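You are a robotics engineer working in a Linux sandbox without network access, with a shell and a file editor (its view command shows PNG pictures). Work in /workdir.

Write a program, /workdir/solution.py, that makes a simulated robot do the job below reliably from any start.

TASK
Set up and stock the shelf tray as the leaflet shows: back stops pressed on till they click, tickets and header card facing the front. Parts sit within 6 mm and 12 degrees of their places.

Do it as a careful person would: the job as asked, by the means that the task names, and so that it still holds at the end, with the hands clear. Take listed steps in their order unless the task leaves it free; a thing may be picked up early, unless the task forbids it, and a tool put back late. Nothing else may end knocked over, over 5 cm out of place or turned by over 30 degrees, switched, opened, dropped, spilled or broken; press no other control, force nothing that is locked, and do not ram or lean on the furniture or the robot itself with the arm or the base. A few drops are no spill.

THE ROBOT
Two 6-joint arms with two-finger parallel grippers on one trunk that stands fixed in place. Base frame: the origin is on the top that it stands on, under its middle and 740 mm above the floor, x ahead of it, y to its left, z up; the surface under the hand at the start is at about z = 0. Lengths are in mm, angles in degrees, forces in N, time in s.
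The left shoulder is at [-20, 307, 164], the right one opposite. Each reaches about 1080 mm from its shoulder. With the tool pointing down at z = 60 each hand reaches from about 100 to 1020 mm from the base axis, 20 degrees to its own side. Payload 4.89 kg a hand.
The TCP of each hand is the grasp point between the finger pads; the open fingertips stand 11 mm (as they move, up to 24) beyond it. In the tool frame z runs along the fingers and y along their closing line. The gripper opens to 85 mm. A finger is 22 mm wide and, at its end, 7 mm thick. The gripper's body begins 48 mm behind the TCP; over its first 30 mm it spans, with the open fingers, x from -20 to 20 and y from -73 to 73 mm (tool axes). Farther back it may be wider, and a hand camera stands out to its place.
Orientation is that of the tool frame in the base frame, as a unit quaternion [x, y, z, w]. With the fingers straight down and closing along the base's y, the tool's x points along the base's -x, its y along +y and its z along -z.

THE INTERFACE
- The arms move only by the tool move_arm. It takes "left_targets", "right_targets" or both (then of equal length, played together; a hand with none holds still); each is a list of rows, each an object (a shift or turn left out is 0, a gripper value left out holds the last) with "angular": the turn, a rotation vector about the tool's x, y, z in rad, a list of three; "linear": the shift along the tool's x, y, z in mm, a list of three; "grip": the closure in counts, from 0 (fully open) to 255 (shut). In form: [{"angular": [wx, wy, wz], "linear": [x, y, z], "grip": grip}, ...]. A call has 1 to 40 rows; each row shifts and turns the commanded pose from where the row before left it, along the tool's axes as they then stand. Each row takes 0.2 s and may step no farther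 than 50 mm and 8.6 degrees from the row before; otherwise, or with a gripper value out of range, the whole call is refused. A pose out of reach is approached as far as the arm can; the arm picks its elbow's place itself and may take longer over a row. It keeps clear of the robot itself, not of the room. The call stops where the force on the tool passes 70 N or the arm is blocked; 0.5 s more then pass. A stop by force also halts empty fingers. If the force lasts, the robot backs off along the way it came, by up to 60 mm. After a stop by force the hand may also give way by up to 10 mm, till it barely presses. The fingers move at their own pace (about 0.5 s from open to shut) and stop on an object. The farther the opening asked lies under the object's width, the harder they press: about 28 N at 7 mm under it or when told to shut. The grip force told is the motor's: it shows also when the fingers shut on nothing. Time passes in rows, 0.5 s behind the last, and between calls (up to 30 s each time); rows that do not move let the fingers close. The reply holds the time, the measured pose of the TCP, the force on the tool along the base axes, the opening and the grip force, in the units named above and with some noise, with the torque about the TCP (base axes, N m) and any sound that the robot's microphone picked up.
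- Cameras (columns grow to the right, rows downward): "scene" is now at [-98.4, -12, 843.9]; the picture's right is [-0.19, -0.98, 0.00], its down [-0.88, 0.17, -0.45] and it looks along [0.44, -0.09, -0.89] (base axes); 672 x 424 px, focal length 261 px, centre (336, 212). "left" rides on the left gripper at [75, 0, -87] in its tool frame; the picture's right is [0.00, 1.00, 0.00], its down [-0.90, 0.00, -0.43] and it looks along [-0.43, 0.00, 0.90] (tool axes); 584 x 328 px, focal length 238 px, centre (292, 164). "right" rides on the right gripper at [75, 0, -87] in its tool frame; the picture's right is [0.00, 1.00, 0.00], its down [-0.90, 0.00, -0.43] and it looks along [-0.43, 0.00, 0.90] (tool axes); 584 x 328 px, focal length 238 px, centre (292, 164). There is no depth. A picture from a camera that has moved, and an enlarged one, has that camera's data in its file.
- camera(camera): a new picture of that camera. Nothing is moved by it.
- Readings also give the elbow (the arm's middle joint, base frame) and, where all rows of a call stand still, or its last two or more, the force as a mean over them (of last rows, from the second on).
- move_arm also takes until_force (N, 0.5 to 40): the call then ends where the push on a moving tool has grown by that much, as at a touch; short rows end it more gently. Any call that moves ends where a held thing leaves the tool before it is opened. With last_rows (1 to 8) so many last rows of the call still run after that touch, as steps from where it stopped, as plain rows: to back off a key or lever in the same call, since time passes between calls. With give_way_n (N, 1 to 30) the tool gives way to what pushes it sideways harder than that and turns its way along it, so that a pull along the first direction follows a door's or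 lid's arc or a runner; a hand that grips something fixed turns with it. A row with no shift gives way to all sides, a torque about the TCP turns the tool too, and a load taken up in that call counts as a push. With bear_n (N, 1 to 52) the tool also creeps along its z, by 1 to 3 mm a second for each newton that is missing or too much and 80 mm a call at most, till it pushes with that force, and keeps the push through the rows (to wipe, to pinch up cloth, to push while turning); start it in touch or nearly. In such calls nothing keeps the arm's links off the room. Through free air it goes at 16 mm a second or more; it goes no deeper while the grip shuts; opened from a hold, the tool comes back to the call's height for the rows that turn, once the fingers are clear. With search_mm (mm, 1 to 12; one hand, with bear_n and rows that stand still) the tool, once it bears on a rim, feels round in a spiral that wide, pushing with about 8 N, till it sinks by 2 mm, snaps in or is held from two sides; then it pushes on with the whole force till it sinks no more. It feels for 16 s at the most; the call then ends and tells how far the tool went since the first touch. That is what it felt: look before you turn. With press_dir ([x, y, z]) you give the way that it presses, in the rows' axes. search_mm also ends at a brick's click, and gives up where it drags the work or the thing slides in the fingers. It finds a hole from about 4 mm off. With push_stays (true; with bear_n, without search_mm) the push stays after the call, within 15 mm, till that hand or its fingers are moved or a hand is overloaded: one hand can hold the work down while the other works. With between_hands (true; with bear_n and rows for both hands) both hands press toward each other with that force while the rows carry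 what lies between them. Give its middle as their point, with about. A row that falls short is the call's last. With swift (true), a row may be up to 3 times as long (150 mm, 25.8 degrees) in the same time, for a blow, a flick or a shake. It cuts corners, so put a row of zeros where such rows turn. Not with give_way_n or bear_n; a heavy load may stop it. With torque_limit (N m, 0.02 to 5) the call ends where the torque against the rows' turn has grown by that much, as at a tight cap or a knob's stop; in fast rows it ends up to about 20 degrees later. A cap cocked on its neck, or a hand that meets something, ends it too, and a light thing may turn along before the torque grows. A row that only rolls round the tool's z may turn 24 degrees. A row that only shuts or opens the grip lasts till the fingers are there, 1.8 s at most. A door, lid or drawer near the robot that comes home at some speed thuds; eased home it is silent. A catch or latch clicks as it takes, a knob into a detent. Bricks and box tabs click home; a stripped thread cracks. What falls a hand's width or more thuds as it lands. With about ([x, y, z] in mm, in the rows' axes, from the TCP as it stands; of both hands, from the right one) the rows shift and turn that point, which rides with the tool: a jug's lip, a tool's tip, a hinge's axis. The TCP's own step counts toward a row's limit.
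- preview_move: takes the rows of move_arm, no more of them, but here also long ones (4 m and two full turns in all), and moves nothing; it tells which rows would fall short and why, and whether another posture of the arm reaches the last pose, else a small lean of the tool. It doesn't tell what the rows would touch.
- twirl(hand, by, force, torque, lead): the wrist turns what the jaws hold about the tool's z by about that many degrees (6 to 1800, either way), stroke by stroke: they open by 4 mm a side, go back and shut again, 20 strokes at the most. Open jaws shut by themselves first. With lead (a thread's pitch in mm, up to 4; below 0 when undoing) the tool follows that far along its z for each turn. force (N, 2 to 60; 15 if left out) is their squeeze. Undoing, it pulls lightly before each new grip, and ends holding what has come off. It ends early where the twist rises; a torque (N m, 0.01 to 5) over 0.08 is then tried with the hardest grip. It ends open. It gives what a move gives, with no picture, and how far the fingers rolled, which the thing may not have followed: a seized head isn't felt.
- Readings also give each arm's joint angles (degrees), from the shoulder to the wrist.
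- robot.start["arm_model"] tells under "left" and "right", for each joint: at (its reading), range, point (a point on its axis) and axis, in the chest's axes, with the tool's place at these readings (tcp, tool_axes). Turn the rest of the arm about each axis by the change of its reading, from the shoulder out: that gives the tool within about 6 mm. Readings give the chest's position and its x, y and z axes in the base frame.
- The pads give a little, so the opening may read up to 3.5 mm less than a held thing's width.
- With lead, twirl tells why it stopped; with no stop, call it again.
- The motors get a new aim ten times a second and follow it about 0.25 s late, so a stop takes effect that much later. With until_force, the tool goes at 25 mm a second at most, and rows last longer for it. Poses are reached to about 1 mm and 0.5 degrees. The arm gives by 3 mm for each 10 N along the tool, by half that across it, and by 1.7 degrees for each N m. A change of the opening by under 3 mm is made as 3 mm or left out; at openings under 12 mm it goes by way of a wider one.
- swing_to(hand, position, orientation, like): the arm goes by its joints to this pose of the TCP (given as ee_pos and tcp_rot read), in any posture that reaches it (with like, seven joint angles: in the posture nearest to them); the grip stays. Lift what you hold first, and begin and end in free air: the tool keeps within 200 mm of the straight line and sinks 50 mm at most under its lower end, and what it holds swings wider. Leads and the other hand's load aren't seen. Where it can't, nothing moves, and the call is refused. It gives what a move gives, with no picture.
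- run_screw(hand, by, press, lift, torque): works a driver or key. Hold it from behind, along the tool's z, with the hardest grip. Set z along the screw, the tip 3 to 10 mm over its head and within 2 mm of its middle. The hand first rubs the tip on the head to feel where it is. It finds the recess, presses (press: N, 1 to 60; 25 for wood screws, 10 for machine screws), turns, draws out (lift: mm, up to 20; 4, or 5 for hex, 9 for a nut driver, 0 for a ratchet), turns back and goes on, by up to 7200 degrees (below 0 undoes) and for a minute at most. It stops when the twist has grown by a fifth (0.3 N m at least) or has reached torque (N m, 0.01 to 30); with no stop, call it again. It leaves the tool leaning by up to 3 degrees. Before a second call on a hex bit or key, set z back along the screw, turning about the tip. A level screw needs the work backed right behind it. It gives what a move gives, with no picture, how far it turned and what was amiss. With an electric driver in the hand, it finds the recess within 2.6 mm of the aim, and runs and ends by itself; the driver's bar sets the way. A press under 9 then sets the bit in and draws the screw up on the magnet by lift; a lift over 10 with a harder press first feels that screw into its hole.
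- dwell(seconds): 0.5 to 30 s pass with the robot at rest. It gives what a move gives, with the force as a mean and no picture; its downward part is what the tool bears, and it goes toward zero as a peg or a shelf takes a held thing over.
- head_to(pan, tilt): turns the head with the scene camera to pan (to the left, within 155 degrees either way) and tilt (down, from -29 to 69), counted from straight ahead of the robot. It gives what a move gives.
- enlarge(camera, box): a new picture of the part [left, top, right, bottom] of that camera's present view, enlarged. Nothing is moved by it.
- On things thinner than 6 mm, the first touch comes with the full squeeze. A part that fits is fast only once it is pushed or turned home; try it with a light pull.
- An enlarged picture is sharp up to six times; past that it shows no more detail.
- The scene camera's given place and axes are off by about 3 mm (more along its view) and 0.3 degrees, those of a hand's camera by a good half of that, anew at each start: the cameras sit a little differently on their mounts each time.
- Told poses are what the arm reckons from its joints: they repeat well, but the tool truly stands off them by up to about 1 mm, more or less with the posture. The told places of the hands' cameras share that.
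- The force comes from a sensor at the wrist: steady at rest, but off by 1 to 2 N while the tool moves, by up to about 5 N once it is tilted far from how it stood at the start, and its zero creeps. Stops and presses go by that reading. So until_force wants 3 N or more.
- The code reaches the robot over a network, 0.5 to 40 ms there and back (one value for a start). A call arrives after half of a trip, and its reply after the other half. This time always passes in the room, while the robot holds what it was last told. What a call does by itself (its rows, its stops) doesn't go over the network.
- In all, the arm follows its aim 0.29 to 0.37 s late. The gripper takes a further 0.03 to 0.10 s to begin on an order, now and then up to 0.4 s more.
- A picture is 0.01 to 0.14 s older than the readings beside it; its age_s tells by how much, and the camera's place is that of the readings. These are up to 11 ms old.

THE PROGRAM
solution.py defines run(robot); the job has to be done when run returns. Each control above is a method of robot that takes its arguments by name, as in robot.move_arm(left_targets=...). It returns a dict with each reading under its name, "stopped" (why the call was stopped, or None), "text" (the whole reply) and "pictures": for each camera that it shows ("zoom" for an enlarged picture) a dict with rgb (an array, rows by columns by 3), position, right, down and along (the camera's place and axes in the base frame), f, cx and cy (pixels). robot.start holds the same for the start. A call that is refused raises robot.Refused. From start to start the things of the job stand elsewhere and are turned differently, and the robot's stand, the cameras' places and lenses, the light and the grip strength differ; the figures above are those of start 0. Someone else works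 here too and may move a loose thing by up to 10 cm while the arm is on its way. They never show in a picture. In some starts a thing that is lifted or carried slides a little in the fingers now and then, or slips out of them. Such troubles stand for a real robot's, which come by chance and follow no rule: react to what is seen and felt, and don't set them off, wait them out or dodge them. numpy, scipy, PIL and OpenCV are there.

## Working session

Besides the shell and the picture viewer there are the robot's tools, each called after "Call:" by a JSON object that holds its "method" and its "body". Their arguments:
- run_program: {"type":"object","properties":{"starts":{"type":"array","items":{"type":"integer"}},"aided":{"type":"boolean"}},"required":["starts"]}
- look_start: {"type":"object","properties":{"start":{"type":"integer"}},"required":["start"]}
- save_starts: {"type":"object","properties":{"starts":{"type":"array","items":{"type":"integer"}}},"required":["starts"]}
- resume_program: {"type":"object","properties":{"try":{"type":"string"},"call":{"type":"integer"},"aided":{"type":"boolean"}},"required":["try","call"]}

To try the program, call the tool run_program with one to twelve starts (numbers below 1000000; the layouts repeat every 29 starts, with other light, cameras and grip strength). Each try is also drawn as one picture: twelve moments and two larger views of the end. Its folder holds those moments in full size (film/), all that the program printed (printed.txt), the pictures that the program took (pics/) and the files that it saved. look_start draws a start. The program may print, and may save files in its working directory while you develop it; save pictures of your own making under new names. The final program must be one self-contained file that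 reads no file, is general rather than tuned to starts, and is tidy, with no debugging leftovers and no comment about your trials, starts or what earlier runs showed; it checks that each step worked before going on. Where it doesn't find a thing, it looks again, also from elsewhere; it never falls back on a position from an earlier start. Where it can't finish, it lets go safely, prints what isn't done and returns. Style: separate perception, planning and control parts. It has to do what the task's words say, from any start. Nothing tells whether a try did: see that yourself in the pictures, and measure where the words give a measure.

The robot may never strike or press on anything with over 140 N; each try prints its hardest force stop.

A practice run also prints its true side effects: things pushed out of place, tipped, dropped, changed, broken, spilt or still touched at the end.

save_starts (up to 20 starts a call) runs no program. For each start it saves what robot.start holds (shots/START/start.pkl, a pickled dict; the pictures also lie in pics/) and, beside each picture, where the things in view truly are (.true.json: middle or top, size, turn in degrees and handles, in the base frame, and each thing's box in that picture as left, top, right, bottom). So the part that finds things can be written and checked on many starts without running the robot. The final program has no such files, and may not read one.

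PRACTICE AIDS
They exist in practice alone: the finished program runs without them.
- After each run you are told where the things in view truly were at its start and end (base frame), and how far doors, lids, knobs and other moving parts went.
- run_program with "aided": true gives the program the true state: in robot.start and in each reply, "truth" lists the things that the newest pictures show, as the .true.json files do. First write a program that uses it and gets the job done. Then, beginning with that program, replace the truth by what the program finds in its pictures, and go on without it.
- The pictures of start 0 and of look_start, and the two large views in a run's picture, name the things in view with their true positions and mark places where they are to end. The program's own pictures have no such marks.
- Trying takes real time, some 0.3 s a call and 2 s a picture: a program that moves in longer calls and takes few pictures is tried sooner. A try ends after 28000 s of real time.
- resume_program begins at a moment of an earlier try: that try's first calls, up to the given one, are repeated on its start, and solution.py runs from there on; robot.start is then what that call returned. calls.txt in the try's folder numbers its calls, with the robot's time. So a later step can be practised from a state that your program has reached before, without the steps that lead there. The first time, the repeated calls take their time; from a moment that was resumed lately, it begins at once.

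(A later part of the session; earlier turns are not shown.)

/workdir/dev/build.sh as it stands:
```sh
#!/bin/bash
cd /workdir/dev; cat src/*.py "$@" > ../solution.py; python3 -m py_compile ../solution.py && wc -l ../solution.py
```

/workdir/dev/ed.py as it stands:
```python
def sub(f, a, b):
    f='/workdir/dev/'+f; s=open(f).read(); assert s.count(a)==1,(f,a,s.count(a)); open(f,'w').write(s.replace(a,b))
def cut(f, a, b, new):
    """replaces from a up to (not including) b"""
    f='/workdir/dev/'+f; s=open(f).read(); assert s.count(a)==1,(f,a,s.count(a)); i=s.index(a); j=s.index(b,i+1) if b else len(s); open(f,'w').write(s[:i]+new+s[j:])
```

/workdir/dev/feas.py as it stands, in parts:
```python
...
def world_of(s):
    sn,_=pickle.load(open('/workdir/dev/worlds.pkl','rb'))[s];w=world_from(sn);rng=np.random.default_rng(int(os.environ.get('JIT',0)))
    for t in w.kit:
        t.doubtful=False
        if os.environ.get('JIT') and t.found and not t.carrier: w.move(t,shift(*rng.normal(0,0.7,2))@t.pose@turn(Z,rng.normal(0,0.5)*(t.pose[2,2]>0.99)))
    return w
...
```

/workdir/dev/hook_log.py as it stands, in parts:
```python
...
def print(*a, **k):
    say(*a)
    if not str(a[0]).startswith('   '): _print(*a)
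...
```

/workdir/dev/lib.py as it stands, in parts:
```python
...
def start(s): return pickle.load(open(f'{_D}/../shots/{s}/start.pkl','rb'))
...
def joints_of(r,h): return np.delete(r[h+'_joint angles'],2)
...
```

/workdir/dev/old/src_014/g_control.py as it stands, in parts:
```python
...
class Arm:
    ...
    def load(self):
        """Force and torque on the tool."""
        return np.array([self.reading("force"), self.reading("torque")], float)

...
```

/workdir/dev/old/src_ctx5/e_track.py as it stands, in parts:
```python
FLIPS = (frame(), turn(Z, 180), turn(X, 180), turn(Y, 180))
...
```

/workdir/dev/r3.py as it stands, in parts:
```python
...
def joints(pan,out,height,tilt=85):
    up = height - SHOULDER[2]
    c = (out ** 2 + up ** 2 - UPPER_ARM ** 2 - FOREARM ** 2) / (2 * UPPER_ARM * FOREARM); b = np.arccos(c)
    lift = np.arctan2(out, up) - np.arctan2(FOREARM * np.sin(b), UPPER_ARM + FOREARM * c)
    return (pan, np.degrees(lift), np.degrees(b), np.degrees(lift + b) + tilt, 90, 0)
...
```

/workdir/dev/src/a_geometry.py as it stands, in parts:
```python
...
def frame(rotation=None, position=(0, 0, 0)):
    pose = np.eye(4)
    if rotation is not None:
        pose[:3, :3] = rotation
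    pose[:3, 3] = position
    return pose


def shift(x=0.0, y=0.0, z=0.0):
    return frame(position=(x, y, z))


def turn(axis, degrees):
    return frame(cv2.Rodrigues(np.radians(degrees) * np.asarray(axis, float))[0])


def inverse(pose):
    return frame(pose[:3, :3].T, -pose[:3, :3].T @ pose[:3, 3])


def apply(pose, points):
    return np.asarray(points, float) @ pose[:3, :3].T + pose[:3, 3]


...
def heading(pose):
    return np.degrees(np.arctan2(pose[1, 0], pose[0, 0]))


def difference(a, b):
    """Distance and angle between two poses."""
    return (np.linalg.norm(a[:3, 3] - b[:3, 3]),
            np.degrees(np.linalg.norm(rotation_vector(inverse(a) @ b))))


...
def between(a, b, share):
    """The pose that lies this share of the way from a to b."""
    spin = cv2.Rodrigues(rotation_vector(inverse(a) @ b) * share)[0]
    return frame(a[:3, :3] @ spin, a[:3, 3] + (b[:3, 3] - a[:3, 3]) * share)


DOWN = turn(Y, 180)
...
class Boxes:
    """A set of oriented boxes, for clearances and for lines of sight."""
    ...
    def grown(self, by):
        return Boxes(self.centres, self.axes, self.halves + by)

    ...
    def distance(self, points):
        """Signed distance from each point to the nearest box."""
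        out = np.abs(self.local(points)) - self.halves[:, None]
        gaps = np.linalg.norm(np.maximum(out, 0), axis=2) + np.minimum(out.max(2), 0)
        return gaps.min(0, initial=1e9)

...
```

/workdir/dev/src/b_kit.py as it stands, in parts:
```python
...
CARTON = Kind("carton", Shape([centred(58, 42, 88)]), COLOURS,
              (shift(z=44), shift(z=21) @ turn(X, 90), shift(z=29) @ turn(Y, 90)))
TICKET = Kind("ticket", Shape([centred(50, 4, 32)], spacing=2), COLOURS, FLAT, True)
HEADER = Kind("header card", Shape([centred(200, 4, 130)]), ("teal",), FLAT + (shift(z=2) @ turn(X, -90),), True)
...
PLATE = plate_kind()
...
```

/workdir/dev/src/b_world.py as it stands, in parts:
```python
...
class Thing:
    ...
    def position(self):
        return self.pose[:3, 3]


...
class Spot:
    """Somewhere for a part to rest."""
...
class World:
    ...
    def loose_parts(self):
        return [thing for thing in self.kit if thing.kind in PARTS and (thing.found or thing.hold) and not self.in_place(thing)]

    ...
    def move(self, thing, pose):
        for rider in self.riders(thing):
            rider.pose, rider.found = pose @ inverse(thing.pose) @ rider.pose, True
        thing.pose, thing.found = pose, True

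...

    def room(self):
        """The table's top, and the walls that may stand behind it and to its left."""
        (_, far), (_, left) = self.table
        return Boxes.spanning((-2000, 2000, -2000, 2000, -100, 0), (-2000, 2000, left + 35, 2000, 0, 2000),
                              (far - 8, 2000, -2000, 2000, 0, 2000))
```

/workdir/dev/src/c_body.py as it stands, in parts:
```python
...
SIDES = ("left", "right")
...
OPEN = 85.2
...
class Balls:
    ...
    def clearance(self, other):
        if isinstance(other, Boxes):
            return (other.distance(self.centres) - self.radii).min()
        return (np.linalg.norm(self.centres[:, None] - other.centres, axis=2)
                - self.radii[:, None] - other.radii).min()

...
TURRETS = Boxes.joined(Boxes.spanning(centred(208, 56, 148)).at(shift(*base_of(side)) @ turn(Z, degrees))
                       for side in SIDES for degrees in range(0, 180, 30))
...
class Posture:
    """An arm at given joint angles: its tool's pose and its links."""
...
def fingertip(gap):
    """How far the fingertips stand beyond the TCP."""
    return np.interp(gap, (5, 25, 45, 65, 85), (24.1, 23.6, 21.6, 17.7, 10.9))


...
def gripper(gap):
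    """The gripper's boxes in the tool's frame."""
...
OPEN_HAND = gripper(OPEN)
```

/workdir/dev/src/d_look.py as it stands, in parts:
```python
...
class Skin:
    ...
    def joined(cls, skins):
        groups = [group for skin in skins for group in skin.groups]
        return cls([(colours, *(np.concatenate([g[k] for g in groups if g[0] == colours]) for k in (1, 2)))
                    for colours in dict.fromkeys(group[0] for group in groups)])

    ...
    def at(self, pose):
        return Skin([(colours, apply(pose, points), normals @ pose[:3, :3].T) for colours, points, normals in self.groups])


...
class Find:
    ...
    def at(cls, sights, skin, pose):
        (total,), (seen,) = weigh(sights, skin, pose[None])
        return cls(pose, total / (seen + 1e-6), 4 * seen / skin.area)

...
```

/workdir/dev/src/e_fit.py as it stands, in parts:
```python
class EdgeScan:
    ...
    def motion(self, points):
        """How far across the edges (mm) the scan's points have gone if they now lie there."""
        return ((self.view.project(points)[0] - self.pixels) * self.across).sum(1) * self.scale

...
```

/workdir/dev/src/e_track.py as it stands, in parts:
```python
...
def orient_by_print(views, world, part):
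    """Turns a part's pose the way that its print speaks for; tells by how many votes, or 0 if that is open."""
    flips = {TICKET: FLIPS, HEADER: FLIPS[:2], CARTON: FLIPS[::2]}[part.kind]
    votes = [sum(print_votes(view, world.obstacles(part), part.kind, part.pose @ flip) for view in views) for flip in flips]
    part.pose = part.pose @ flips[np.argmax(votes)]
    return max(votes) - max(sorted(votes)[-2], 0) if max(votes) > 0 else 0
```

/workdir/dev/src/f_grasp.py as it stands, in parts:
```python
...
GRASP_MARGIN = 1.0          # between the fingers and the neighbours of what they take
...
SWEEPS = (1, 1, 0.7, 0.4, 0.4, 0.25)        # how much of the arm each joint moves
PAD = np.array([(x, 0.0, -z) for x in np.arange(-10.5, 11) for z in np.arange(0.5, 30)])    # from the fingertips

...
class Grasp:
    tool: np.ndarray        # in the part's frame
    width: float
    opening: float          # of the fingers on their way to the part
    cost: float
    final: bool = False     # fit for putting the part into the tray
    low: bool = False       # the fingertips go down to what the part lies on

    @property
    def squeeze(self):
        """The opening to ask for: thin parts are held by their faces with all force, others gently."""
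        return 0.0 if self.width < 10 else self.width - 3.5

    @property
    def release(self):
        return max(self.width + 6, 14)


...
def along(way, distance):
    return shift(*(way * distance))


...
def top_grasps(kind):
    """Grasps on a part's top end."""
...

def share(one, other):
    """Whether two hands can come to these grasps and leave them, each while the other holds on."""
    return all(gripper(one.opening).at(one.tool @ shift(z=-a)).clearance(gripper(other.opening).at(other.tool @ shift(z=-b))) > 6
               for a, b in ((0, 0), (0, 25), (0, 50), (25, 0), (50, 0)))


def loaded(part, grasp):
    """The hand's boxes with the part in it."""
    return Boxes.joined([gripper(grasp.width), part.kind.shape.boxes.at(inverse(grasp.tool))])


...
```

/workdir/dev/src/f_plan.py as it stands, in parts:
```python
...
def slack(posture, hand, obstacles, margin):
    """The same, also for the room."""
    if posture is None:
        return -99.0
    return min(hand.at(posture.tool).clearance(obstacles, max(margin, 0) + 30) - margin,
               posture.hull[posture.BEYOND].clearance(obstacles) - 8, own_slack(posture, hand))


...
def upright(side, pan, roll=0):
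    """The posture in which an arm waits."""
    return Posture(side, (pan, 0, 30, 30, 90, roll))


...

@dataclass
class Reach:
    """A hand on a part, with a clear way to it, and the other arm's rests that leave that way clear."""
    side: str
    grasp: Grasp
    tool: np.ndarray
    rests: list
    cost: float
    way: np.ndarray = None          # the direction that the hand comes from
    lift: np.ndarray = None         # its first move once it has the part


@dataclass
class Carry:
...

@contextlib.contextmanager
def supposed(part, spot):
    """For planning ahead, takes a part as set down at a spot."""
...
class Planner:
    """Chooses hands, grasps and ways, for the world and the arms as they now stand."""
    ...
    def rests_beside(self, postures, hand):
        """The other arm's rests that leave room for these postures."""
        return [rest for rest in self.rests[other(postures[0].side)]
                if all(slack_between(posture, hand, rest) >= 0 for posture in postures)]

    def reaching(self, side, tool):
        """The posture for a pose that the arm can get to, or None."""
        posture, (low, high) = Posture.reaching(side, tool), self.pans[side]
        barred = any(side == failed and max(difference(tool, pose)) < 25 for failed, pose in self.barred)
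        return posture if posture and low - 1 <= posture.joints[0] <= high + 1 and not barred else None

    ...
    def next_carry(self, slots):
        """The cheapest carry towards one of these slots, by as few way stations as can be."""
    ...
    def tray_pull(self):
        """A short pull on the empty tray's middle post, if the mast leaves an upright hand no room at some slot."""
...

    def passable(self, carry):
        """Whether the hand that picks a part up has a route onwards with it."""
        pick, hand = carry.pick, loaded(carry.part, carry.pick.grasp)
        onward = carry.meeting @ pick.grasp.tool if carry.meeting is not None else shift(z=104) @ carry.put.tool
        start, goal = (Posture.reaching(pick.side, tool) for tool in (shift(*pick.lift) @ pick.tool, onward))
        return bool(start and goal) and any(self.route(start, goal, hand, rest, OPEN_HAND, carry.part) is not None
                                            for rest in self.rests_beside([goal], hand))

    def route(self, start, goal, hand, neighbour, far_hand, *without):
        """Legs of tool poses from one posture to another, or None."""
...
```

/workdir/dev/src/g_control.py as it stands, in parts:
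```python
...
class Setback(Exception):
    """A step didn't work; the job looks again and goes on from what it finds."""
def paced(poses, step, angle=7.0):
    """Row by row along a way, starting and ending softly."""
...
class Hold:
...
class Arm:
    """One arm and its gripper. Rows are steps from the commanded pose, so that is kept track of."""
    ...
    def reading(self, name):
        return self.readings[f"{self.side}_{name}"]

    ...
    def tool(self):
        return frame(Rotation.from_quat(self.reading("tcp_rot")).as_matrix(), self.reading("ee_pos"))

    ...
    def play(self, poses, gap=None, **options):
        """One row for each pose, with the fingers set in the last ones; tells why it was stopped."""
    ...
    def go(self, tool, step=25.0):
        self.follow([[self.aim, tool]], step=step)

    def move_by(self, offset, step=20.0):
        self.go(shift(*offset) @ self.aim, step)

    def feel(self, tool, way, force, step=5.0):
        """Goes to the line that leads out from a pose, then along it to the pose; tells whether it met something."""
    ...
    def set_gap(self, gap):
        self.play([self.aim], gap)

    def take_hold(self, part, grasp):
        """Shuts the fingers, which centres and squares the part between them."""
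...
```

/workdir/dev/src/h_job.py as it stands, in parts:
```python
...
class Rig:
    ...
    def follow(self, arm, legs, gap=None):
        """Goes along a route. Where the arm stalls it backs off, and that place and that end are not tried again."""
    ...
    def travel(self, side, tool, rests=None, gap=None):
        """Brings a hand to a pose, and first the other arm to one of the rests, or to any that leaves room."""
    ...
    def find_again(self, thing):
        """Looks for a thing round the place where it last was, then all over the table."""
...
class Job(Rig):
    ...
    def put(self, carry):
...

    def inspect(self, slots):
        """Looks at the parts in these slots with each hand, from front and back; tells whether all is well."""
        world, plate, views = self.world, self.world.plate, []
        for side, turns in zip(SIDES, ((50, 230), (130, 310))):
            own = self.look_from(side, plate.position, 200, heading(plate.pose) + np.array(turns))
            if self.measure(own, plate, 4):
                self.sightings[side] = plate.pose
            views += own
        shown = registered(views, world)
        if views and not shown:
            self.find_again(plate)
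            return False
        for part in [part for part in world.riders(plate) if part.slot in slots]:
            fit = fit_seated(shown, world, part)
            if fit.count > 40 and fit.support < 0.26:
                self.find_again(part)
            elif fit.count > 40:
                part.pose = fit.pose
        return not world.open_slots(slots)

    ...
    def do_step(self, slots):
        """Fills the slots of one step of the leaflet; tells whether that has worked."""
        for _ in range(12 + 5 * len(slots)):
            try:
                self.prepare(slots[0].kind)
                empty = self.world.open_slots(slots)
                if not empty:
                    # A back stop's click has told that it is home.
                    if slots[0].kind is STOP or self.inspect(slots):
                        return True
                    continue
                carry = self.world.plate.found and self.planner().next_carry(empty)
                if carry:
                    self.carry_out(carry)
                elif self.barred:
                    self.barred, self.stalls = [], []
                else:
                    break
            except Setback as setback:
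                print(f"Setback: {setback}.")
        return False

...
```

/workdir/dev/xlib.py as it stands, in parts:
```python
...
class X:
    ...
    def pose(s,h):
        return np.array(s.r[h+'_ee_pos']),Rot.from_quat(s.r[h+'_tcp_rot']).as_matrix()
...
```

View /tmp/a.png

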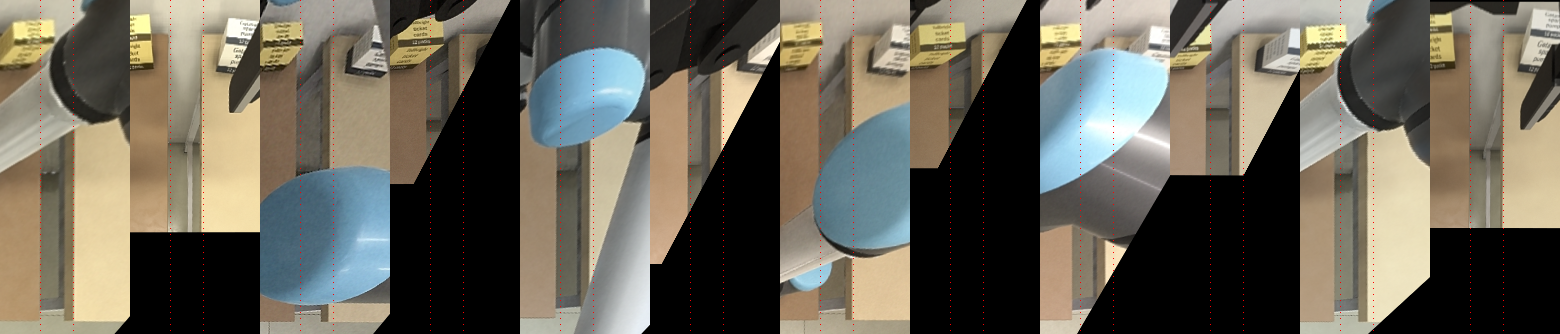

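```bash
cd /workdir/dev; cat > hook_probe.py <<'EOF'


def run(robot):
    st = dict(robot.start)
    st.update(robot.dwell(seconds=0.5))
    arm = Arm(robot, "right", st)
    def show(t):
        r = robot.camera(camera="right")
        th = [(t["centre"], t["yaw"], t["tilt"]) for t in r.get("truth", []) if "header" in t["name"] or "holder" in t["name"]]
        print(t, arm.tool[:3, 3].round(1), arm.reading("force"), arm.gap, arm.reading("grasp_force"), th)
        return [t for t in r.get("truth", []) if "header" in t["name"]]
    c = show("begin")[0]["centre"]
    gap = 64
    flip = frame()
    def press(x, y, yaw, z): return shift(x, y, z + fingertip(gap)) @ turn(Z, yaw + 90) @ DOWN @ flip
    way = [(c[0], c[1], -77), (c[0] - 10, c[1] - 20, -77), (c[0] + 5, c[1] - 200, -70), (450, -777, 0)]
    if Posture.reaching("right", press(*way[-1], 4)) is None or abs(Posture.reaching("right", press(*way[2], 4)).joints[5]) > 100: flip = turn(Z, 180)
    print([Posture.reaching("right", press(*w, 4)).joints[5].round() for w in way])
    arm.follow([[arm.aim, press(*way[0], 100)]], gap)
    met = arm.feel(press(*way[0], 2), Z, 4, 2); show(f"touch {met}")
    z = arm.tool[2, 3] - fingertip(gap)
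    for w in way[1:]:
        print(arm.play(paced([arm.aim, press(*w, arm.aim[2, 3] - fingertip(gap))], 8.0, 3.0), bear_n=7)); arm.aim[2, 3] = arm.tool[2, 3]; show("drag")
    arm.move_by(100 * Z); t = show("up")
    c = t[0]["centre"]
    def scoop(lean, tipy, tipz): return shift(c[0], tipy, tipz) @ turn(X, lean) @ DOWN @ shift(0, OPEN / 2, -fingertip(OPEN)) @ flip
    edge = c[1] - 65
    flip = frame()
    if abs(Posture.reaching("right", scoop(45, edge, 0)).joints[5]) > 100: flip = turn(Z, 180)
    print(Posture.reaching("right", scoop(45, edge, 0)).joints.round())
    arm.follow([[arm.aim, scoop(40, edge - 20, 100)]], OPEN)
    print(arm.feel(scoop(40, edge - 15, -22), Z, 6)); show("down")
    print(arm.feel(scoop(40, edge + 17, -22), -Y, 6)); show("under")
    hinge = shift(c[0], c[1] + 65, 0)
    card = hinge @ turn(X, 45) @ shift(z=65)
    grasp = card @ shift(z=65 - 20 + fingertip(4)) @ DOWN @ flip
    arm.go(grasp, 5); show("lifted")
    arm.set_gap(0); show("shut")
    arm.move_by(80 * Z, 8); show("raised")
EOF
./build.sh hook_probe.py
```

```text
2526 ../solution.py
```

Call:
{"method": "resume_program", "body": {"try": "036_start154", "call": 401, "aided": true}}

```text
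start 154: the program ran to its end; ended at 1167 s after 24 calls; force stops 0; side effects: none; picture: runs/045_start154/film.png
truly, at the start (base frame, mm): shelf tray plate middle [328.0, -100.0, 18.0], turned -90.0 degrees; lane divider middle [272.0, 95.0, 36.0], turned -2.0 degrees; lane divider middle [273.0, 129.0, 36.0], turned -2.0 degrees; lane divider middle [274.0, 163.0, 36.0], turned -2.0 degrees; lane divider middle [276.0, 197.0, 36.0], turned -2.0 degrees; front fence middle [493.0, -166.0, 26.0], turned -92.0 degrees; header card middle [513.0, -424.0, 73.0], turned -77.0 degrees; mini liner carton middle [147.0, -207.0, 44.0], turned -85.0 degrees; cotton swab carton middle [348.0, -366.0, 44.0], turned -80.0 degrees; fabric plaster carton middle [150.0, -83.0, 44.0], turned -13.0 degrees; back stop middle [131.0, 264.0, 36.0], turned -69.0 degrees; back stop middle [274.0, 276.0, 36.0], turned -112.0 degrees; back stop middle [366.0, 330.0, 8.0], turned 121.0 degrees; card holder middle [513.0, -424.0, 20.0], turned -77.0 degrees; shelf tray leaflet middle [663.0, -72.0, 133.0], turned -96.0 degrees; ticket card box middle [723.0, -700.0, 38.0], turned -86.0 degrees
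truly, at the end (base frame, mm): shelf tray plate middle [328.0, -100.0, 18.0], turned -90.0 degrees; lane divider middle [335.0, -211.0, 40.0], turned 0.0 degrees; lane divider middle [336.0, -137.0, 40.0], turned 0.0 degrees; lane divider middle [336.0, -63.0, 40.0], turned 0.0 degrees; lane divider middle [336.0, 11.0, 40.0], turned 0.0 degrees; front fence middle [265.0, -101.0, 30.0], turned -90.0 degrees; header card middle [423.0, -773.0, 2.0], turned -3.0 degrees; mini liner carton middle [293.0, -28.0, 56.0], turned -91.0 degrees; purple price ticket middle [242.0, -26.0, 28.0], turned -90.0 degrees; cotton swab carton middle [294.0, -101.0, 56.0], turned -90.0 degrees; green price ticket middle [242.0, -100.0, 28.0], turned -90.0 degrees; fabric plaster carton middle [294.0, -176.0, 56.0], turned -90.0 degrees; red price ticket middle [242.0, -174.0, 28.0], turned -90.0 degrees; back stop middle [328.0, -100.0, 48.0], turned -90.0 degrees; back stop middle [328.0, -26.0, 48.0], turned -90.0 degrees; back stop middle [328.0, -174.0, 48.0], turned 90.0 degrees
begin [ 501.3 -495.   123.3] [0.4, -0.1, -0.2] 85.2 0.0 [([437.0, -441.0, 7.0], -79.0, 94)]
[np.float64(-37.0), np.float64(-41.0), np.float64(-68.0), np.float64(-147.0)]
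touch True [ 437.1 -441.    27.2] [0.3, -0.3, 1.4] 64.4 0.2 [([437.0, -441.0, 7.0], -79.0, 94)]
None
drag [ 427.3 -461.2   26.3] [1.2, 1.1, 5.0] 64.4 0.5 [([427.0, -460.0, 6.0], -79.0, 94)]
None
drag [ 442.  -641.1   21.8] [1.2, 2.0, 5.8] 64.4 1.3 [([436.0, -614.0, 2.0], -73.0, 90)]
None
drag [ 450.1 -777.1   21.7] [0.7, 2.2, 8.4] 64.4 1.8 [([423.0, -773.0, 2.0], -3.0, 90)]
up [ 449.8 -776.7  119.2] [0.2, -0.4, -0.4] 63.6 0.1 [([423.0, -773.0, 2.0], -3.0, 90)]
[-69.  38.  86.  81.  75. -75.]
True
down [ 422.7 -828.1   19.1] [-0.2, 0.1, -0.1] 85.2 0.0 [([423.0, -773.0, 2.0], -3.0, 90)]
True
under [ 422.8 -828.1   18.8] [-0.3, -0.1, -0.8] 85.2 0.1 [([423.0, -773.0, 2.0], -3.0, 90)]
lifted [ 423.4 -803.    94.2] [-0.3, 0.2, -1.3] 85.2 0.0 [([423.0, -773.0, 2.0], -3.0, 90)]
shut [ 423.4 -802.6   95.3] [-0.6, 0.1, -1.3] 0.0 24.7 [([423.0, -773.0, 2.0], -3.0, 90)]
raised [ 422.8 -802.6  175.6] [-0.6, 0.4, -1.6] 0.0 24.9 [([423.0, -773.0, 2.0], -3.0, 90)]
```

```bash
cd /workdir/dev; python3 - <<'EOF'
from ed import *
cut('hook_probe.py','    arm.follow([[arm.aim, scoop(40, edge - 20, 100)]], OPEN)','    hinge = shift(c[0], c[1] + 65, 0)','''    arm.follow([[arm.aim, scoop(22, edge - 12, 100)]], OPEN)
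    print(arm.feel(scoop(22, edge - 12, -20), Z, 6)); show("down")
    print(arm.play(paced([arm.aim, scoop(45, edge + 18, -20)], 4, 3), until_force=6)); show("under")
''')
sub('hook_probe.py','65 - 20 + fingertip(4)','65 - 38 + fingertip(4)')
EOF
tail -12 hook_probe.py; ./build.sh hook_probe.py
```

```text
    flip = frame()
    if abs(Posture.reaching("right", scoop(45, edge, 0)).joints[5]) > 100: flip = turn(Z, 180)
    print(Posture.reaching("right", scoop(45, edge, 0)).joints.round())
    arm.follow([[arm.aim, scoop(22, edge - 12, 100)]], OPEN)
    print(arm.feel(scoop(22, edge - 12, -20), Z, 6)); show("down")
    print(arm.play(paced([arm.aim, scoop(45, edge + 18, -20)], 4, 3), until_force=6)); show("under")
    hinge = shift(c[0], c[1] + 65, 0)
    card = hinge @ turn(X, 45) @ shift(z=65)
    grasp = card @ shift(z=65 - 38 + fingertip(4)) @ DOWN @ flip
    arm.go(grasp, 5); show("lifted")
    arm.set_gap(0); show("shut")
    arm.move_by(80 * Z, 8); show("raised")
2526 ../solution.py
```

Call:
{"method": "resume_program", "body": {"try": "036_start154", "call": 401, "aided": true}}

```text
start 154: the program ran to its end; ended at 1167 s after 24 calls; force stops 0; side effects: none; picture: runs/046_start154/film.png
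truly, at the start (base frame, mm): shelf tray plate middle [328.0, -100.0, 18.0], turned -90.0 degrees; lane divider middle [272.0, 95.0, 36.0], turned -2.0 degrees; lane divider middle [273.0, 129.0, 36.0], turned -2.0 degrees; lane divider middle [274.0, 163.0, 36.0], turned -2.0 degrees; lane divider middle [276.0, 197.0, 36.0], turned -2.0 degrees; front fence middle [493.0, -166.0, 26.0], turned -92.0 degrees; header card middle [513.0, -424.0, 73.0], turned -77.0 degrees; mini liner carton middle [147.0, -207.0, 44.0], turned -85.0 degrees; cotton swab carton middle [348.0, -366.0, 44.0], turned -80.0 degrees; fabric plaster carton middle [150.0, -83.0, 44.0], turned -13.0 degrees; back stop middle [131.0, 264.0, 36.0], turned -69.0 degrees; back stop middle [274.0, 276.0, 36.0], turned -112.0 degrees; back stop middle [366.0, 330.0, 8.0], turned 121.0 degrees; card holder middle [513.0, -424.0, 20.0], turned -77.0 degrees; shelf tray leaflet middle [663.0, -72.0, 133.0], turned -96.0 degrees; ticket card box middle [723.0, -700.0, 38.0], turned -86.0 degrees
truly, at the end (base frame, mm): shelf tray plate middle [328.0, -100.0, 18.0], turned -90.0 degrees; lane divider middle [335.0, -211.0, 40.0], turned 0.0 degrees; lane divider middle [336.0, -137.0, 40.0], turned 0.0 degrees; lane divider middle [336.0, -63.0, 40.0], turned 0.0 degrees; lane divider middle [336.0, 11.0, 40.0], turned 0.0 degrees; front fence middle [265.0, -101.0, 30.0], turned -90.0 degrees; header card middle [414.0, -720.0, 2.0], turned 0.0 degrees; mini liner carton middle [293.0, -28.0, 56.0], turned -91.0 degrees; purple price ticket middle [242.0, -26.0, 28.0], turned -90.0 degrees; cotton swab carton middle [294.0, -101.0, 56.0], turned -90.0 degrees; green price ticket middle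 [242.0, -100.0, 28.0], turned -90.0 degrees; fabric plaster carton middle [294.0, -176.0, 56.0], turned -90.0 degrees; red price ticket middle [242.0, -174.0, 28.0], turned -90.0 degrees; back stop middle [328.0, -100.0, 48.0], turned -90.0 degrees; back stop middle [328.0, -26.0, 48.0], turned -90.0 degrees; back stop middle [328.0, -174.0, 48.0], turned 90.0 degrees
begin [ 501.3 -495.   123.3] [0.4, -0.1, -0.2] 85.2 0.0 [([437.0, -441.0, 7.0], -79.0, 94)]
[np.float64(-37.0), np.float64(-41.0), np.float64(-68.0), np.float64(-147.0)]
touch True [ 436.8 -441.1   27.1] [0.2, -0.3, 1.3] 64.4 0.7 [([437.0, -441.0, 7.0], -79.0, 94)]
None
drag [ 427.7 -461.6   26.3] [0.9, 1.0, 4.8] 64.8 1.2 [([427.0, -461.0, 6.0], -79.0, 94)]
None
drag [ 441.6 -640.7   22. ] [0.4, 2.5, 6.8] 64.0 2.4 [([436.0, -607.0, 2.0], -73.0, 90)]
None
drag [ 449.4 -777.1   21.6] [1.0, 1.0, 7.1] 64.0 1.1 [([416.0, -770.0, 2.0], -3.0, 90)]
up [ 449.6 -777.2  120. ] [0.2, -0.4, 0.1] 63.6 0.0 [([416.0, -770.0, 2.0], -3.0, 90)]
[-69.  37.  87.  82.  76. -75.]
False
down [ 416.2 -812.4    5.8] [-0.1, -0.3, -0.4] 85.2 0.0 [([416.0, -770.0, 2.0], -3.0, 90)]
None
under [ 415.8 -795.7   17.3] [-0.2, -0.2, -1.1] 85.2 0.0 [([416.0, -770.0, 2.0], -3.0, 90)]
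lifted [ 416.1 -788.7   81.7] [-0.5, 0.3, -2.0] 85.2 0.3 [([416.0, -751.0, 25.0], -2.0, 69)]
shut [ 416.1 -788.6   81.6] [-0.2, 0.1, -1.7] 0.0 26.4 [([414.0, -720.0, 2.0], 0.0, 90)]
raised [ 415.9 -788.1  162.7] [-0.2, 0.0, -1.3] 0.0 25.2 [([414.0, -720.0, 2.0], 0.0, 90)]
```

```bash
cd /workdir/dev; python3 - <<'EOF'
from ed import *
sub('hook_probe.py','scoop(45, edge + 18, -20)','scoop(52, edge + 22, -17)')
cut('hook_probe.py','    hinge = shift(c[0], c[1] + 65, 0)','    arm.set_gap(0); show("shut")','''    arm.go(scoop(68, edge + 42, 35), 4); show("lifted")
''')
EOF
tail -6 hook_probe.py; ./build.sh hook_probe.py
```

```text
    arm.follow([[arm.aim, scoop(22, edge - 12, 100)]], OPEN)
    print(arm.feel(scoop(22, edge - 12, -20), Z, 6)); show("down")
    print(arm.play(paced([arm.aim, scoop(52, edge + 22, -17)], 4, 3), until_force=6)); show("under")
    arm.go(scoop(68, edge + 42, 35), 4); show("lifted")
    arm.set_gap(0); show("shut")
    arm.move_by(80 * Z, 8); show("raised")
2523 ../solution.py
```

Call:
{"method": "resume_program", "body": {"try": "036_start154", "call": 401, "aided": true}}

```text
start 154: the program ran to its end; ended at 1168 s after 24 calls; force stops 0; side effects: st header is still touched; picture: runs/047_start154/film.png
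truly, at the start (base frame, mm): shelf tray plate middle [328.0, -100.0, 18.0], turned -90.0 degrees; lane divider middle [272.0, 95.0, 36.0], turned -2.0 degrees; lane divider middle [273.0, 129.0, 36.0], turned -2.0 degrees; lane divider middle [274.0, 163.0, 36.0], turned -2.0 degrees; lane divider middle [276.0, 197.0, 36.0], turned -2.0 degrees; front fence middle [493.0, -166.0, 26.0], turned -92.0 degrees; header card middle [513.0, -424.0, 73.0], turned -77.0 degrees; mini liner carton middle [147.0, -207.0, 44.0], turned -85.0 degrees; cotton swab carton middle [348.0, -366.0, 44.0], turned -80.0 degrees; fabric plaster carton middle [150.0, -83.0, 44.0], turned -13.0 degrees; back stop middle [131.0, 264.0, 36.0], turned -69.0 degrees; back stop middle [274.0, 276.0, 36.0], turned -112.0 degrees; back stop middle [366.0, 330.0, 8.0], turned 121.0 degrees; card holder middle [513.0, -424.0, 20.0], turned -77.0 degrees; shelf tray leaflet middle [663.0, -72.0, 133.0], turned -96.0 degrees; ticket card box middle [723.0, -700.0, 38.0], turned -86.0 degrees
truly, at the end (base frame, mm): shelf tray plate middle [328.0, -100.0, 18.0], turned -90.0 degrees; lane divider middle [335.0, -211.0, 40.0], turned 0.0 degrees; lane divider middle [336.0, -137.0, 40.0], turned 0.0 degrees; lane divider middle [336.0, -63.0, 40.0], turned 0.0 degrees; lane divider middle [336.0, 11.0, 40.0], turned 0.0 degrees; front fence middle [265.0, -101.0, 30.0], turned -90.0 degrees; header card middle [420.0, -727.0, 131.0], turned -1.0 degrees; mini liner carton middle [293.0, -28.0, 56.0], turned -91.0 degrees; purple price ticket middle [242.0, -26.0, 28.0], turned -90.0 degrees; cotton swab carton middle [294.0, -101.0, 56.0], turned -90.0 degrees; green price ticket middle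 [242.0, -100.0, 28.0], turned -90.0 degrees; fabric plaster carton middle [294.0, -176.0, 56.0], turned -90.0 degrees; red price ticket middle [242.0, -174.0, 28.0], turned -90.0 degrees; back stop middle [328.0, -100.0, 48.0], turned -90.0 degrees; back stop middle [328.0, -26.0, 48.0], turned -90.0 degrees; back stop middle [328.0, -174.0, 48.0], turned 90.0 degrees
begin [ 501.3 -495.   123.3] [0.4, -0.1, -0.2] 85.2 0.0 [([437.0, -441.0, 7.0], -79.0, 94)]
[np.float64(-37.0), np.float64(-41.0), np.float64(-68.0), np.float64(-147.0)]
touch True [ 437.1 -441.    27.2] [0.3, -0.3, 1.4] 64.4 0.2 [([437.0, -441.0, 7.0], -79.0, 94)]
None
drag [ 427.2 -460.9   26.3] [1.0, 1.0, 5.1] 64.8 0.7 [([427.0, -460.0, 6.0], -79.0, 94)]
None
drag [ 442.1 -641.1   21.6] [-0.2, 2.7, 8.2] 64.8 2.8 [([436.0, -612.0, 2.0], -72.0, 90)]
None
drag [ 450.  -777.2   21.7] [0.8, 2.2, 8.0] 64.4 2.0 [([421.0, -773.0, 2.0], -3.0, 90)]
up [ 449.8 -776.9  119.5] [0.6, -0.4, -0.2] 63.6 0.1 [([421.0, -773.0, 2.0], -3.0, 90)]
[-69.  38.  86.  81.  75. -75.]
False
down [ 420.8 -815.8    5.8] [-0.3, 0.0, -0.4] 85.2 0.1 [([421.0, -773.0, 2.0], -3.0, 90)]
None
under [ 420.7 -799.9   23.2] [-0.2, 0.0, -1.8] 85.2 0.1 [([421.0, -773.0, 2.0], -3.0, 90)]
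lifted [ 420.8 -791.7   78.1] [0.8, 0.4, -1.8] 85.2 0.1 [([421.0, -759.0, 24.0], -2.0, 70)]
shut [ 420.8 -791.6   77.8] [0.8, 0.7, -1.8] 4.0 27.9 [([420.0, -727.0, 52.0], -1.0, 68)]
raised [ 420.8 -791.3  157.8] [0.8, 0.9, -2.4] 4.0 27.4 [([420.0, -727.0, 131.0], -1.0, 68)]
```

```bash
cd /workdir/dev; grep -n -A22 "^def table_spans" src/d_look.py; grep -n -A28 "^class Sight" src/d_look.py; cat hook_drop.py; python3 - <<'EOF'
import pickle,glob,numpy as np,collections
c=collections.Counter()
for f in sorted(glob.glob('/workdir/runs/03[3-7]*/log.pkl')):
    try: t=pickle.load(open(f,'rb'))['end']['table']
    except Exception as e: continue
    c[int(t[1,0]-round(t[1,0]/100)*100)]+=1
print(sorted(c.items()))
EOF
```

```text
151:def table_spans(views):
152-    """How far the table reaches in x and y, by the stretch of its colour that lies between the arms."""
153-    points = table_grid(((-300, 1100), (-1100, 1100)), 5)
154-    votes = np.zeros(points.shape[:2])
155-    for view in views:
156-        pixels, scale = view.project(points)
157-        clear = sample(view.robot_depth, pixels / 2, 0) > scale * view.focal
158-        votes = np.maximum(votes, sample(view.member(["table"]), pixels, 0) * clear)
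159-    patches, _ = ndimage.label(ndimage.binary_opening(votes > 0.6, iterations=3))
160-    found = points[np.isin(patches, patches[(patches > 0) & (np.abs(points[..., 1]) < 450)])][:, :2]
161-    return np.percentile(found, (0.1, 99.9), axis=0).T + (-5, 5) if len(found) else None
162-
163-
164-class Skin:
165-    """Patches of a thing's faces, as (colours, points, outward normals as long as the patches' areas)."""
166-
167-    def __init__(self, groups):
168-        self.groups = groups
169-        self.area = sum(np.linalg.norm(normals, axis=1).sum() for _, _, normals in groups)
170-
171-    @classmethod
172-    def joined(cls, skins):
173-        groups = [group for skin in skins for group in skin.groups]
215:class Sight:
216-    """What one view tells about things that are not yet accounted for."""
217-
218-    def __init__(self, view, world, without=()):
219-        self.view, self.depth, self.images = view, view.robot_depth.copy(), {}
220-        (near, far), (right, left) = world.table
221-        off_table = view.depth_of(Boxes.spanning((near + 10, far - 10, right + 10, left - 10, -1, 0))) == FAR
222-        self.known = dict.fromkeys(PAINTS, off_table | (self.depth < FAR))
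223-        for thing in world.things:
224-            if thing not in without:
225-                self.account_for(thing)
226-
227-    def account_for(self, thing):
228-        depth = self.view.depth_of(thing.boxes)
229-        self.depth, self.images = np.minimum(self.depth, depth + 8), {}
230-        scale = self.view.project(thing.pose[:3, 3])[1]
231-        width = 2 * int(np.clip((8 if thing.kind is LEAFLET else 2) / scale, 1, 10)) + 1
232-        covered = cv2.dilate((depth < FAR).astype(np.uint8), np.ones((width, width), np.uint8)) > 0
233-        for colour in PAINTS if thing.kind is LEAFLET else (thing.colour, "grey"):
234-            self.known[colour] = self.known[colour] | covered
235-
236-    def evidence(self, colours):
237-        """Two layers: how each pixel speaks for or against a new thing of these colours, and how far it sees."""
238-        if colours not in self.images:
239-            def whole(image):
240-                return cv2.resize(image.astype(np.float32), tuple(self.view.size), interpolation=cv2.INTER_NEAREST)
241-
242-            fresh = sum(self.view.member([colour]) * whole(~self.known[colour]) for colour in colours)
243-            against = 0.4 * (1 - self.view.member(colours)) + 0.6 * self.view.member(["table"])

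NAMES={'back stop':(STOP,'orange'),'lane divider':(DIVIDER,'grey'),'front fence':(FENCE,'grey'),'mini liner carton':(CARTON,'purple'),'cotton swab carton':(CARTON,'green'),'fabric plaster carton':(CARTON,'red'),'header card':(HEADER,'teal'),**{c+' price ticket':(TICKET,c) for c in COLOURS}}
def MAIN(job):
    job.survey()
    for side in SIDES: job.calibrate(side)
    w=job.world;spy=job.arms['left'].robot;rng=np.random.default_rng(int(abs(spy.start['left_ee_pos'][0])*10))
    parts=list(w.loose_parts)
    for p in parts: p.doubtful=False
    order=[p for k,n in ((TICKET,2),(DIVIDER,1),(FENCE,1),(CARTON,2),(STOP,1),(HEADER,1),(TICKET,3),(DIVIDER,4)) for p in ([q for q in parts if q.kind is k][:n] if n<3 else [q for q in parts if q.kind is k][-1:])]
    for p in order:
        try:
            slot=next(q for q in PLATE.slots if q.kind is p.kind and q.colour==p.colour)
            c=job.planner().plan(p,slot,0)
            if not c: continue
            job.pick(c);arm=job.arms[c.pick.side];hold=arm.hold
            legs=job.planner().route(arm.posture,Posture.reaching(arm.side,shift(z=130)@c.put.tool),arm.hand,job.arms[other(arm.side)].posture,OPEN_HAND)
            if not legs: legs=[[arm.aim,shift(z=70)@arm.aim]]
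            poses=[arm.aim]
            for leg in legs: poses+=paced([poses[-1]]+leg[1:],40.)
            poses=poses[1:][:rng.integers(3,11)]
            arm.hold=None;arm.play(poses,hold.grasp.width+9);arm.settle()
            p.pose=arm.tool@hold.pose;place=p.position.copy();say('== DROP',w.kit.index(p),p.name,place.round())
            sides=sorted(SIDES,key=lambda side:side!=arm.side)
            n0=spy.n;views=[]
            for side in sides:
                if len(views)<2: views+=job.look_from(side,place,220,(0,120,240))
            job.cameras.take('scene',Boxes.spanning(centred(400,400,0)).at(shift(*place[:2])).corners())
            others=[q.position for q in w.things if q.kind is p.kind]
            T=[t for e in LOG[n0:] if e['truth'] for t in e['truth'] if NAMES.get(t['name'])==(p.kind,p.colour) and all(np.linalg.norm(t['centre']-o)>14 for o in others)]
            if not T: say('   not seen');continue
            t=min(T,key=lambda t:np.linalg.norm(t['centre'][:2]-place[:2]));say('   truth',t['centre'],t['yaw'],t['tilt']);_print(p.name,t['centre'],t['tilt'])
            pose=shift(*t['centre'])@turn(Z,t['yaw'])@turn(X,t['tilt']);n1=spy.n;views=[]
            p.pose,p.found=pose,True
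            for side in sides:
                if len(views)<2: views+=job.look_from(side,p.position,170,(60,180,300),p.boxes.grown(20).corners())
            EVENTS.append(dict(part=w.kit.index(p),place=place,n0=n0,n1=n1,n2=spy.n,truth=t))
            pickle.dump(EVENTS,open('events.pkl','wb'))
        except Setback as e:
            print('SETBACK',e)
            for arm in job.arms.values():
                arm.hold=None
                with contextlib.suppress(Setback): arm.set_gap(min(arm.gap+8,85));arm.move_by(60*Z)
[(-15, 3), (-10, 20), (-5, 8), (35, 1), (40, 3), (45, 1)]
```

```bash
cd /workdir/dev; python3 - <<'EOF'
from ed import *
sub('src/b_world.py','''    def room(self):
''','''    @property
    def brink(self):
        """The y of the table's right edge; the spans reach a little beyond the table."""
        return self.table[1, 0] + 10

    def room(self):
''')
sub('src/f_grasp.py','''PAD = np.array(''','''OVERHANG = 44.0             # of a flat header card that is to be scooped up at the table's edge
# The scoop: the hand's lean, and how far its lower fingertip is in from the card's edge and above the table.
SCOOP = ((22, -12, 100), (22, -12, -20), (52, 22, -17), (68, 48, 35), (68, 48, 115))
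PAD = np.array(''')
sub('src/f_grasp.py','''def share(one, other):''','''def presses(part, gap):
    """Poses with the fingertips on top of a lying part, the upright ones first. Open fingers press on its middle."""
    size = part.kind.shape.size
    for lean, offset in itertools.product((0,) if gap else (0, 25, -25, 45, -45), (0,) if gap else (0, 0.4, -0.4)):
        line = part.position + offset * size.max() * part.pose[:3, size.argmax()] + np.arange(60, -20, -0.25)[:, None] * Z
        top = line[np.argmax(part.boxes.distance(line) < 0.01)]
        for degrees in range(0, 360, 90 if gap else 45):
            yield (shift(*top) @ turn(Z, heading(part.pose) + 90 + degrees) @ turn(Y, lean) @ DOWN
                   @ shift(11 * np.sign(lean), 0, -fingertip(gap)))


def share(one, other):''')
sub('src/f_plan.py','''@contextlib.contextmanager
def supposed''','''@dataclass
class Slide:
    """A straight pull on a lying part, with the fingertips on top of it."""
    part: Thing
    side: str
    gap: float
    tool: np.ndarray
    motion: np.ndarray              # of the part and the hand, in the base frame
    rests: list


@contextlib.contextmanager
def supposed''')
sub('src/f_plan.py','''    def passable(self, carry):''','''    def rests_for(self, side, tools, hand, obstacles):
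        """The other arm's rests that leave room for a hand at these poses; none if it can't be there."""
        postures = []
        for tool in tools:
            postures.append(self.reaching(side, tool))
            if slack(postures[-1], hand, obstacles, GRASP_MARGIN) < 0:
                return []
        return self.rests_beside(postures, hand)

    def scoop(self, part, pose):
        """The right hand's poses for taking a flat header card whose top stands out over the table's edge, or None."""
        top, inward = apply(pose, part.kind.height / 2 * Z), -pose[:3, 2]
        if part.kind is not HEADER or inward[1] < 0.99 or abs(self.world.brink - top[1] - OVERHANG) > 10:
            return None
        edge = shift(*top[:2]) @ turn(Z, np.degrees(np.arctan2(-inward[0], inward[1])))
        ways = ([edge @ shift(0, y, z) @ turn(X, lean) @ DOWN @ shift(0, OPEN / 2, -fingertip(OPEN)) @ flip
                 for lean, y, z in SCOOP] for flip in FLIPS[:2])
        return next((tools for tools in ways if self.rests_for("right", tools, OPEN_HAND, self.world.obstacles(part))), None)

    def slide(self, part):
        """A pull that gets a lying part more room, or a flat header card on towards the table's edge; or None."""
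        obstacles, gap = self.obstacles(part), 64 if part.kind is HEADER else 0
        around = Boxes.joined([obstacles[1:], TURRETS.at(shift(z=-100))])
        (near, _), (right, left) = self.world.table
        here, hand, boxes = part.pose, gripper(gap), part.kind.shape.boxes.grown(6)

        def room(pose):
            return boxes.at(pose).clearance(around, 80)

        def free(a, b):
            least = min(room(a), 0) - 1.5
            return room(b) > 0 and all(room(between(a, b, share)) > least for share in np.linspace(0, 1, 16))

        def moved(offset, degrees):
            return shift(*(part.position + offset)) @ turn(Z, degrees) @ shift(*-part.position) @ here

        outward = -90 - np.degrees(np.arctan2(here[1, 2], here[0, 2]))
        brinks = [moved((x - here[0, 3], self.world.brink + HEADER.height / 2 - OVERHANG - here[1, 3], 0), outward)
                  for x in sorted(range(250, 601, 35), key=lambda x: abs(x - here[0, 3])) if part.kind is HEADER]
        brinks = [pose for pose in brinks if self.scoop(part, shift(z=2 - pose[2, 3]) @ pose)]
        places = [moved(apply(turn(Z, degrees), length * X), spin) for length in (50, 100, 160, 230)
                  for spin in (0, 40, -40) for degrees in range(0, 360, 30)]
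        places = [pose for pose in places if pose[0, 3] > near + 100 and right + 100 < pose[1, 3] < left - 100]
        onward = (pose for pose in places if free(here, pose) and any(free(pose, brink) for brink in brinks))
        roomier = sorted((pose for pose in places if room(pose) > room(here) + 15),
                         key=lambda pose: sum(difference(here, pose)) / 6 - room(pose))
        starts = list(itertools.islice(((side, tool) for tool in presses(part, gap) for side in SIDES if self.rests_for(
            side, [tool @ shift(z=-out) for out in (0, 30, 60, 90)], hand, obstacles)), 16))
        for end in itertools.chain(brinks, onward, roomier):
            for side, tool in starts if free(here, end) else ():
                tools = [between(here, end, share) @ inverse(here) @ tool for share in np.linspace(0, 1, 9)]
                rests = self.rests_for(side, tools + [tools[-1] @ shift(z=-60)], hand, obstacles)
                if rests and abs(self.reaching(side, tool).joints[5] - self.reaching(side, tools[-1]).joints[5]) < 200:
                    return Slide(part, side, gap, tool, end @ inverse(here), rests)
        return None

    def passable(self, carry):''')
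sub('src/h_job.py','''    def inspect(self, slots):''','''    def slide(self, slide):
        """Sets the fingertips on a lying part and draws it along."""
        arm, part, way = self.arms[slide.side], slide.part, -slide.tool[:3, 2]
        self.travel(arm.side, along(way, 90) @ slide.tool, slide.rests, slide.gap)
        if not arm.feel(along(way, 15) @ slide.tool, way, 6) and arm.feel(along(way, -5) @ slide.tool, way, 4, 2):
            arm.play(paced([arm.aim, slide.motion @ arm.aim], 8, 3), bear_n=7, press_dir=(-arm.aim[2, :3]).tolist())
            arm.aim, part.pose = arm.tool, slide.motion @ part.pose
        else:
            self.barred.append((arm.side, slide.tool))
        arm.go(arm.aim @ shift(z=-60))
        self.find_again(part)

    def scoop(self, part, tools):
        """Gets a finger under a flat card's edge, raises that, and shuts the hand on the card's faces."""
        arm, (over, beside, under, raised, clear) = self.arms["right"], tools
        self.travel(arm.side, over, gap=OPEN)
        try:
            if arm.feel(beside, Z, 6) or arm.play(paced([beside, under], 4, 3), until_force=6):
                raise Setback(f"the fingers didn't get under the {part.name}")
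            arm.go(raised, 4)
            grasp = min((grasp for grasp in top_grasps(part.kind) if grasp.tool[2, 2] < -0.999),
                        key=lambda grasp: difference(part.pose @ grasp.tool, raised)[1])
            part.pose = raised @ inverse(grasp.tool)
            arm.take_hold(part, grasp)
        except Setback:
            arm.set_gap(OPEN)
            arm.follow([[arm.aim, beside, over] if arm.aim[2, 3] < under[2, 3] + 5 else [arm.aim, clear]], step=10)
            self.find_again(part)
            raise
        arm.go(clear, 8)

    def work_free(self, kind):
        """Does something about a part of this kind that no hand gets at; tells whether there was anything to do."""
        planner = self.planner()
        for part in self.world.loose_parts:
            if part.kind is kind and not part.carrier and not any(arm.hold for arm in self.arms.values()):
                scoop = planner.scoop(part, part.pose)
                slide = None if scoop else planner.slide(part)
                if scoop:
                    self.scoop(part, scoop)
                elif slide:
                    self.slide(slide)
                if scoop or slide:
                    return True
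        return False

    def inspect(self, slots):''')
sub('src/h_job.py','''                elif self.barred:
                    self.barred, self.stalls = [], []
                else:
                    break
''','''                elif not self.work_free(slots[0].kind):
                    if not self.barred:
                        break
                    self.barred, self.stalls = [], []
''')
sub('src/e_track.py','''    flips = {TICKET: FLIPS, HEADER: FLIPS[:2], CARTON: FLIPS[::2]}[part.kind]''','''    flips = {TICKET: FLIPS, HEADER: FLIPS[:2 if part.slot else 4], CARTON: FLIPS[::2]}[part.kind]''')
EOF
cat > t19.py <<'EOF'
# flat header beside its holder: does the slide plan get to a scoop?
from feas import *
def scenario(n):
    rng=np.random.default_rng(n);s=n%29;w=world_of(s);st=start(s)
    now={h:upright(h,Posture(h,joints_of(st,h)).joints[0]) for h in SIDES}
    cy=Planner(w,now).tray_pull()
    if cy: w.move(w.plate,cy.spot.pose)
    for q in PLATE.slots[:-1]:
        p=next(p for p in w.loose_parts if p.kind is q.kind and p.colour==q.colour);vars(p).update(vars(Spot(w.plate.pose@q.seat,w.plate,q)))
    p=w.loose_parts[0];H=p.carrier
    for k in range(200):
        T=H.pose@turn(Z,180*((n//29+k)%2))@shift(rng.normal(0,12),-79-k/4,6.8)@turn(Z,rng.normal(0,3))@turn(X,94)
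        T=T@FLIPS[rng.integers(2)]
        if HEADER.shape.boxes.at(T).clearance(w.obstacles(p))>-1: break
    vars(p).update(vars(Spot(T)));p.doubtful=True
    for h in SIDES:
        P=Planner(w,now)
        if P.rests[h]: now[h]=min(P.rests[h],key=lambda r:abs(r.joints[0]-now[h].joints[0]))
    return s,w,now,p
if __name__=='__main__':
  for n in eval(sys.argv[1]):
    s,w,now,p=scenario(n);txt=f'{n} brink {w.brink:.0f} {p.position.round()}';t0=time.time();ok=False
    for k in range(6):
        P=Planner(w,now);sc=P.scoop(p,p.pose)
        if sc:
            g=min((g for g in top_grasps(HEADER) if g.tool[2,2]<-0.999),key=lambda g:difference(p.pose@g.tool,sc[3])[1])
            p.pose=sc[4]@inverse(g.tool);p.hold=Hold('right',p,g,inverse(g.tool));p.found=False;now['right']=Posture.reaching('right',sc[4])
            P=Planner(w,now);cy=P.next_carry(PLATE.slots[-1:])
            r=cy and any(P.route(now['right'],Posture.reaching('right',shift(z=104)@cy.put.tool),loaded(p,g),q,OPEN_HAND) is not None for q in cy.put.rests)
            txt+=f' scoop {cy and cy.spot.carrier.name} {r}';ok=bool(r);break
        sl=P.slide(p)
        if not sl: break
        T=sl.motion@p.pose;p.pose=shift(z=2-T[2,3])@T@turn(X,np.degrees(np.arcsin(T[2,2]))*np.sign(T[2,1]))
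        txt+=f' {sl.side[0]}{p.position[:2].round()}/{heading(sl.motion):.0f}'
    print('ok' if ok else 'FAIL',txt,'%.0fs'%(time.time()-t0),flush=True)
EOF
export OMP_NUM_THREADS=1 OPENBLAS_NUM_THREADS=1; (timeout 500 python3 t19.py "range(0,58,2)" > /tmp/mc0.txt 2>&1 & timeout 500 python3 t19.py "range(1,58,2)" > /tmp/mc1.txt 2>&1; wait); cat /tmp/mc[01].txt | wc -l; grep -v "^ok" /tmp/mc[01].txt -h | cut -c1-170; grep -h ^ok /tmp/mc0.txt | head -8
```

```text
58
FAIL 0 brink -895 [ 405. -452.    7.] 0s
FAIL 30 brink -700 [ 661. -208.    7.] 1s
FAIL 5 brink -595 [ 700. -182.    7.] 1s
FAIL 29 brink -895 [ 405. -448.    7.] 0s
FAIL 33 brink -600 [ 416. -187.    7.] 0s
FAIL 45 brink -700 [ 668. -268.    7.] r[ 711. -243.]/-0 1s
FAIL 47 brink -695 [ 406. -266.    7.] 1s
ok 2 brink -750 [ 551. -411.    7.] r[ 651. -411.]/0 r[ 495. -729.]/-85 scoop header card holder True 2s
ok 4 brink -600 [ 561. -249.    7.] r[ 565. -579.]/-67 scoop header card holder True 2s
ok 6 brink -655 [ 485. -302.    7.] r[ 495. -634.]/-86 scoop header card holder True 2s
ok 8 brink -500 [ 398. -131.    7.] l[ 398. -291.]/-0 r[ 390. -479.]/82 scoop header card holder True 3s
ok 10 brink -700 [ 359. -294.    7.] r[ 355. -679.]/80 scoop header card holder True 2s
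ok 12 brink -895 [ 645. -500.    7.] r[ 695. -500.]/-0 r[ 495. -874.]/-74 scoop header card holder True 2s
ok 14 brink -600 [ 370. -225.    7.] r[ 370. -455.]/0 r[ 355. -579.]/93 scoop header card holder True 3s
ok 16 brink -700 [ 510. -274.    7.] r[ 495. -679.]/82 scoop header card holder True 2s
```

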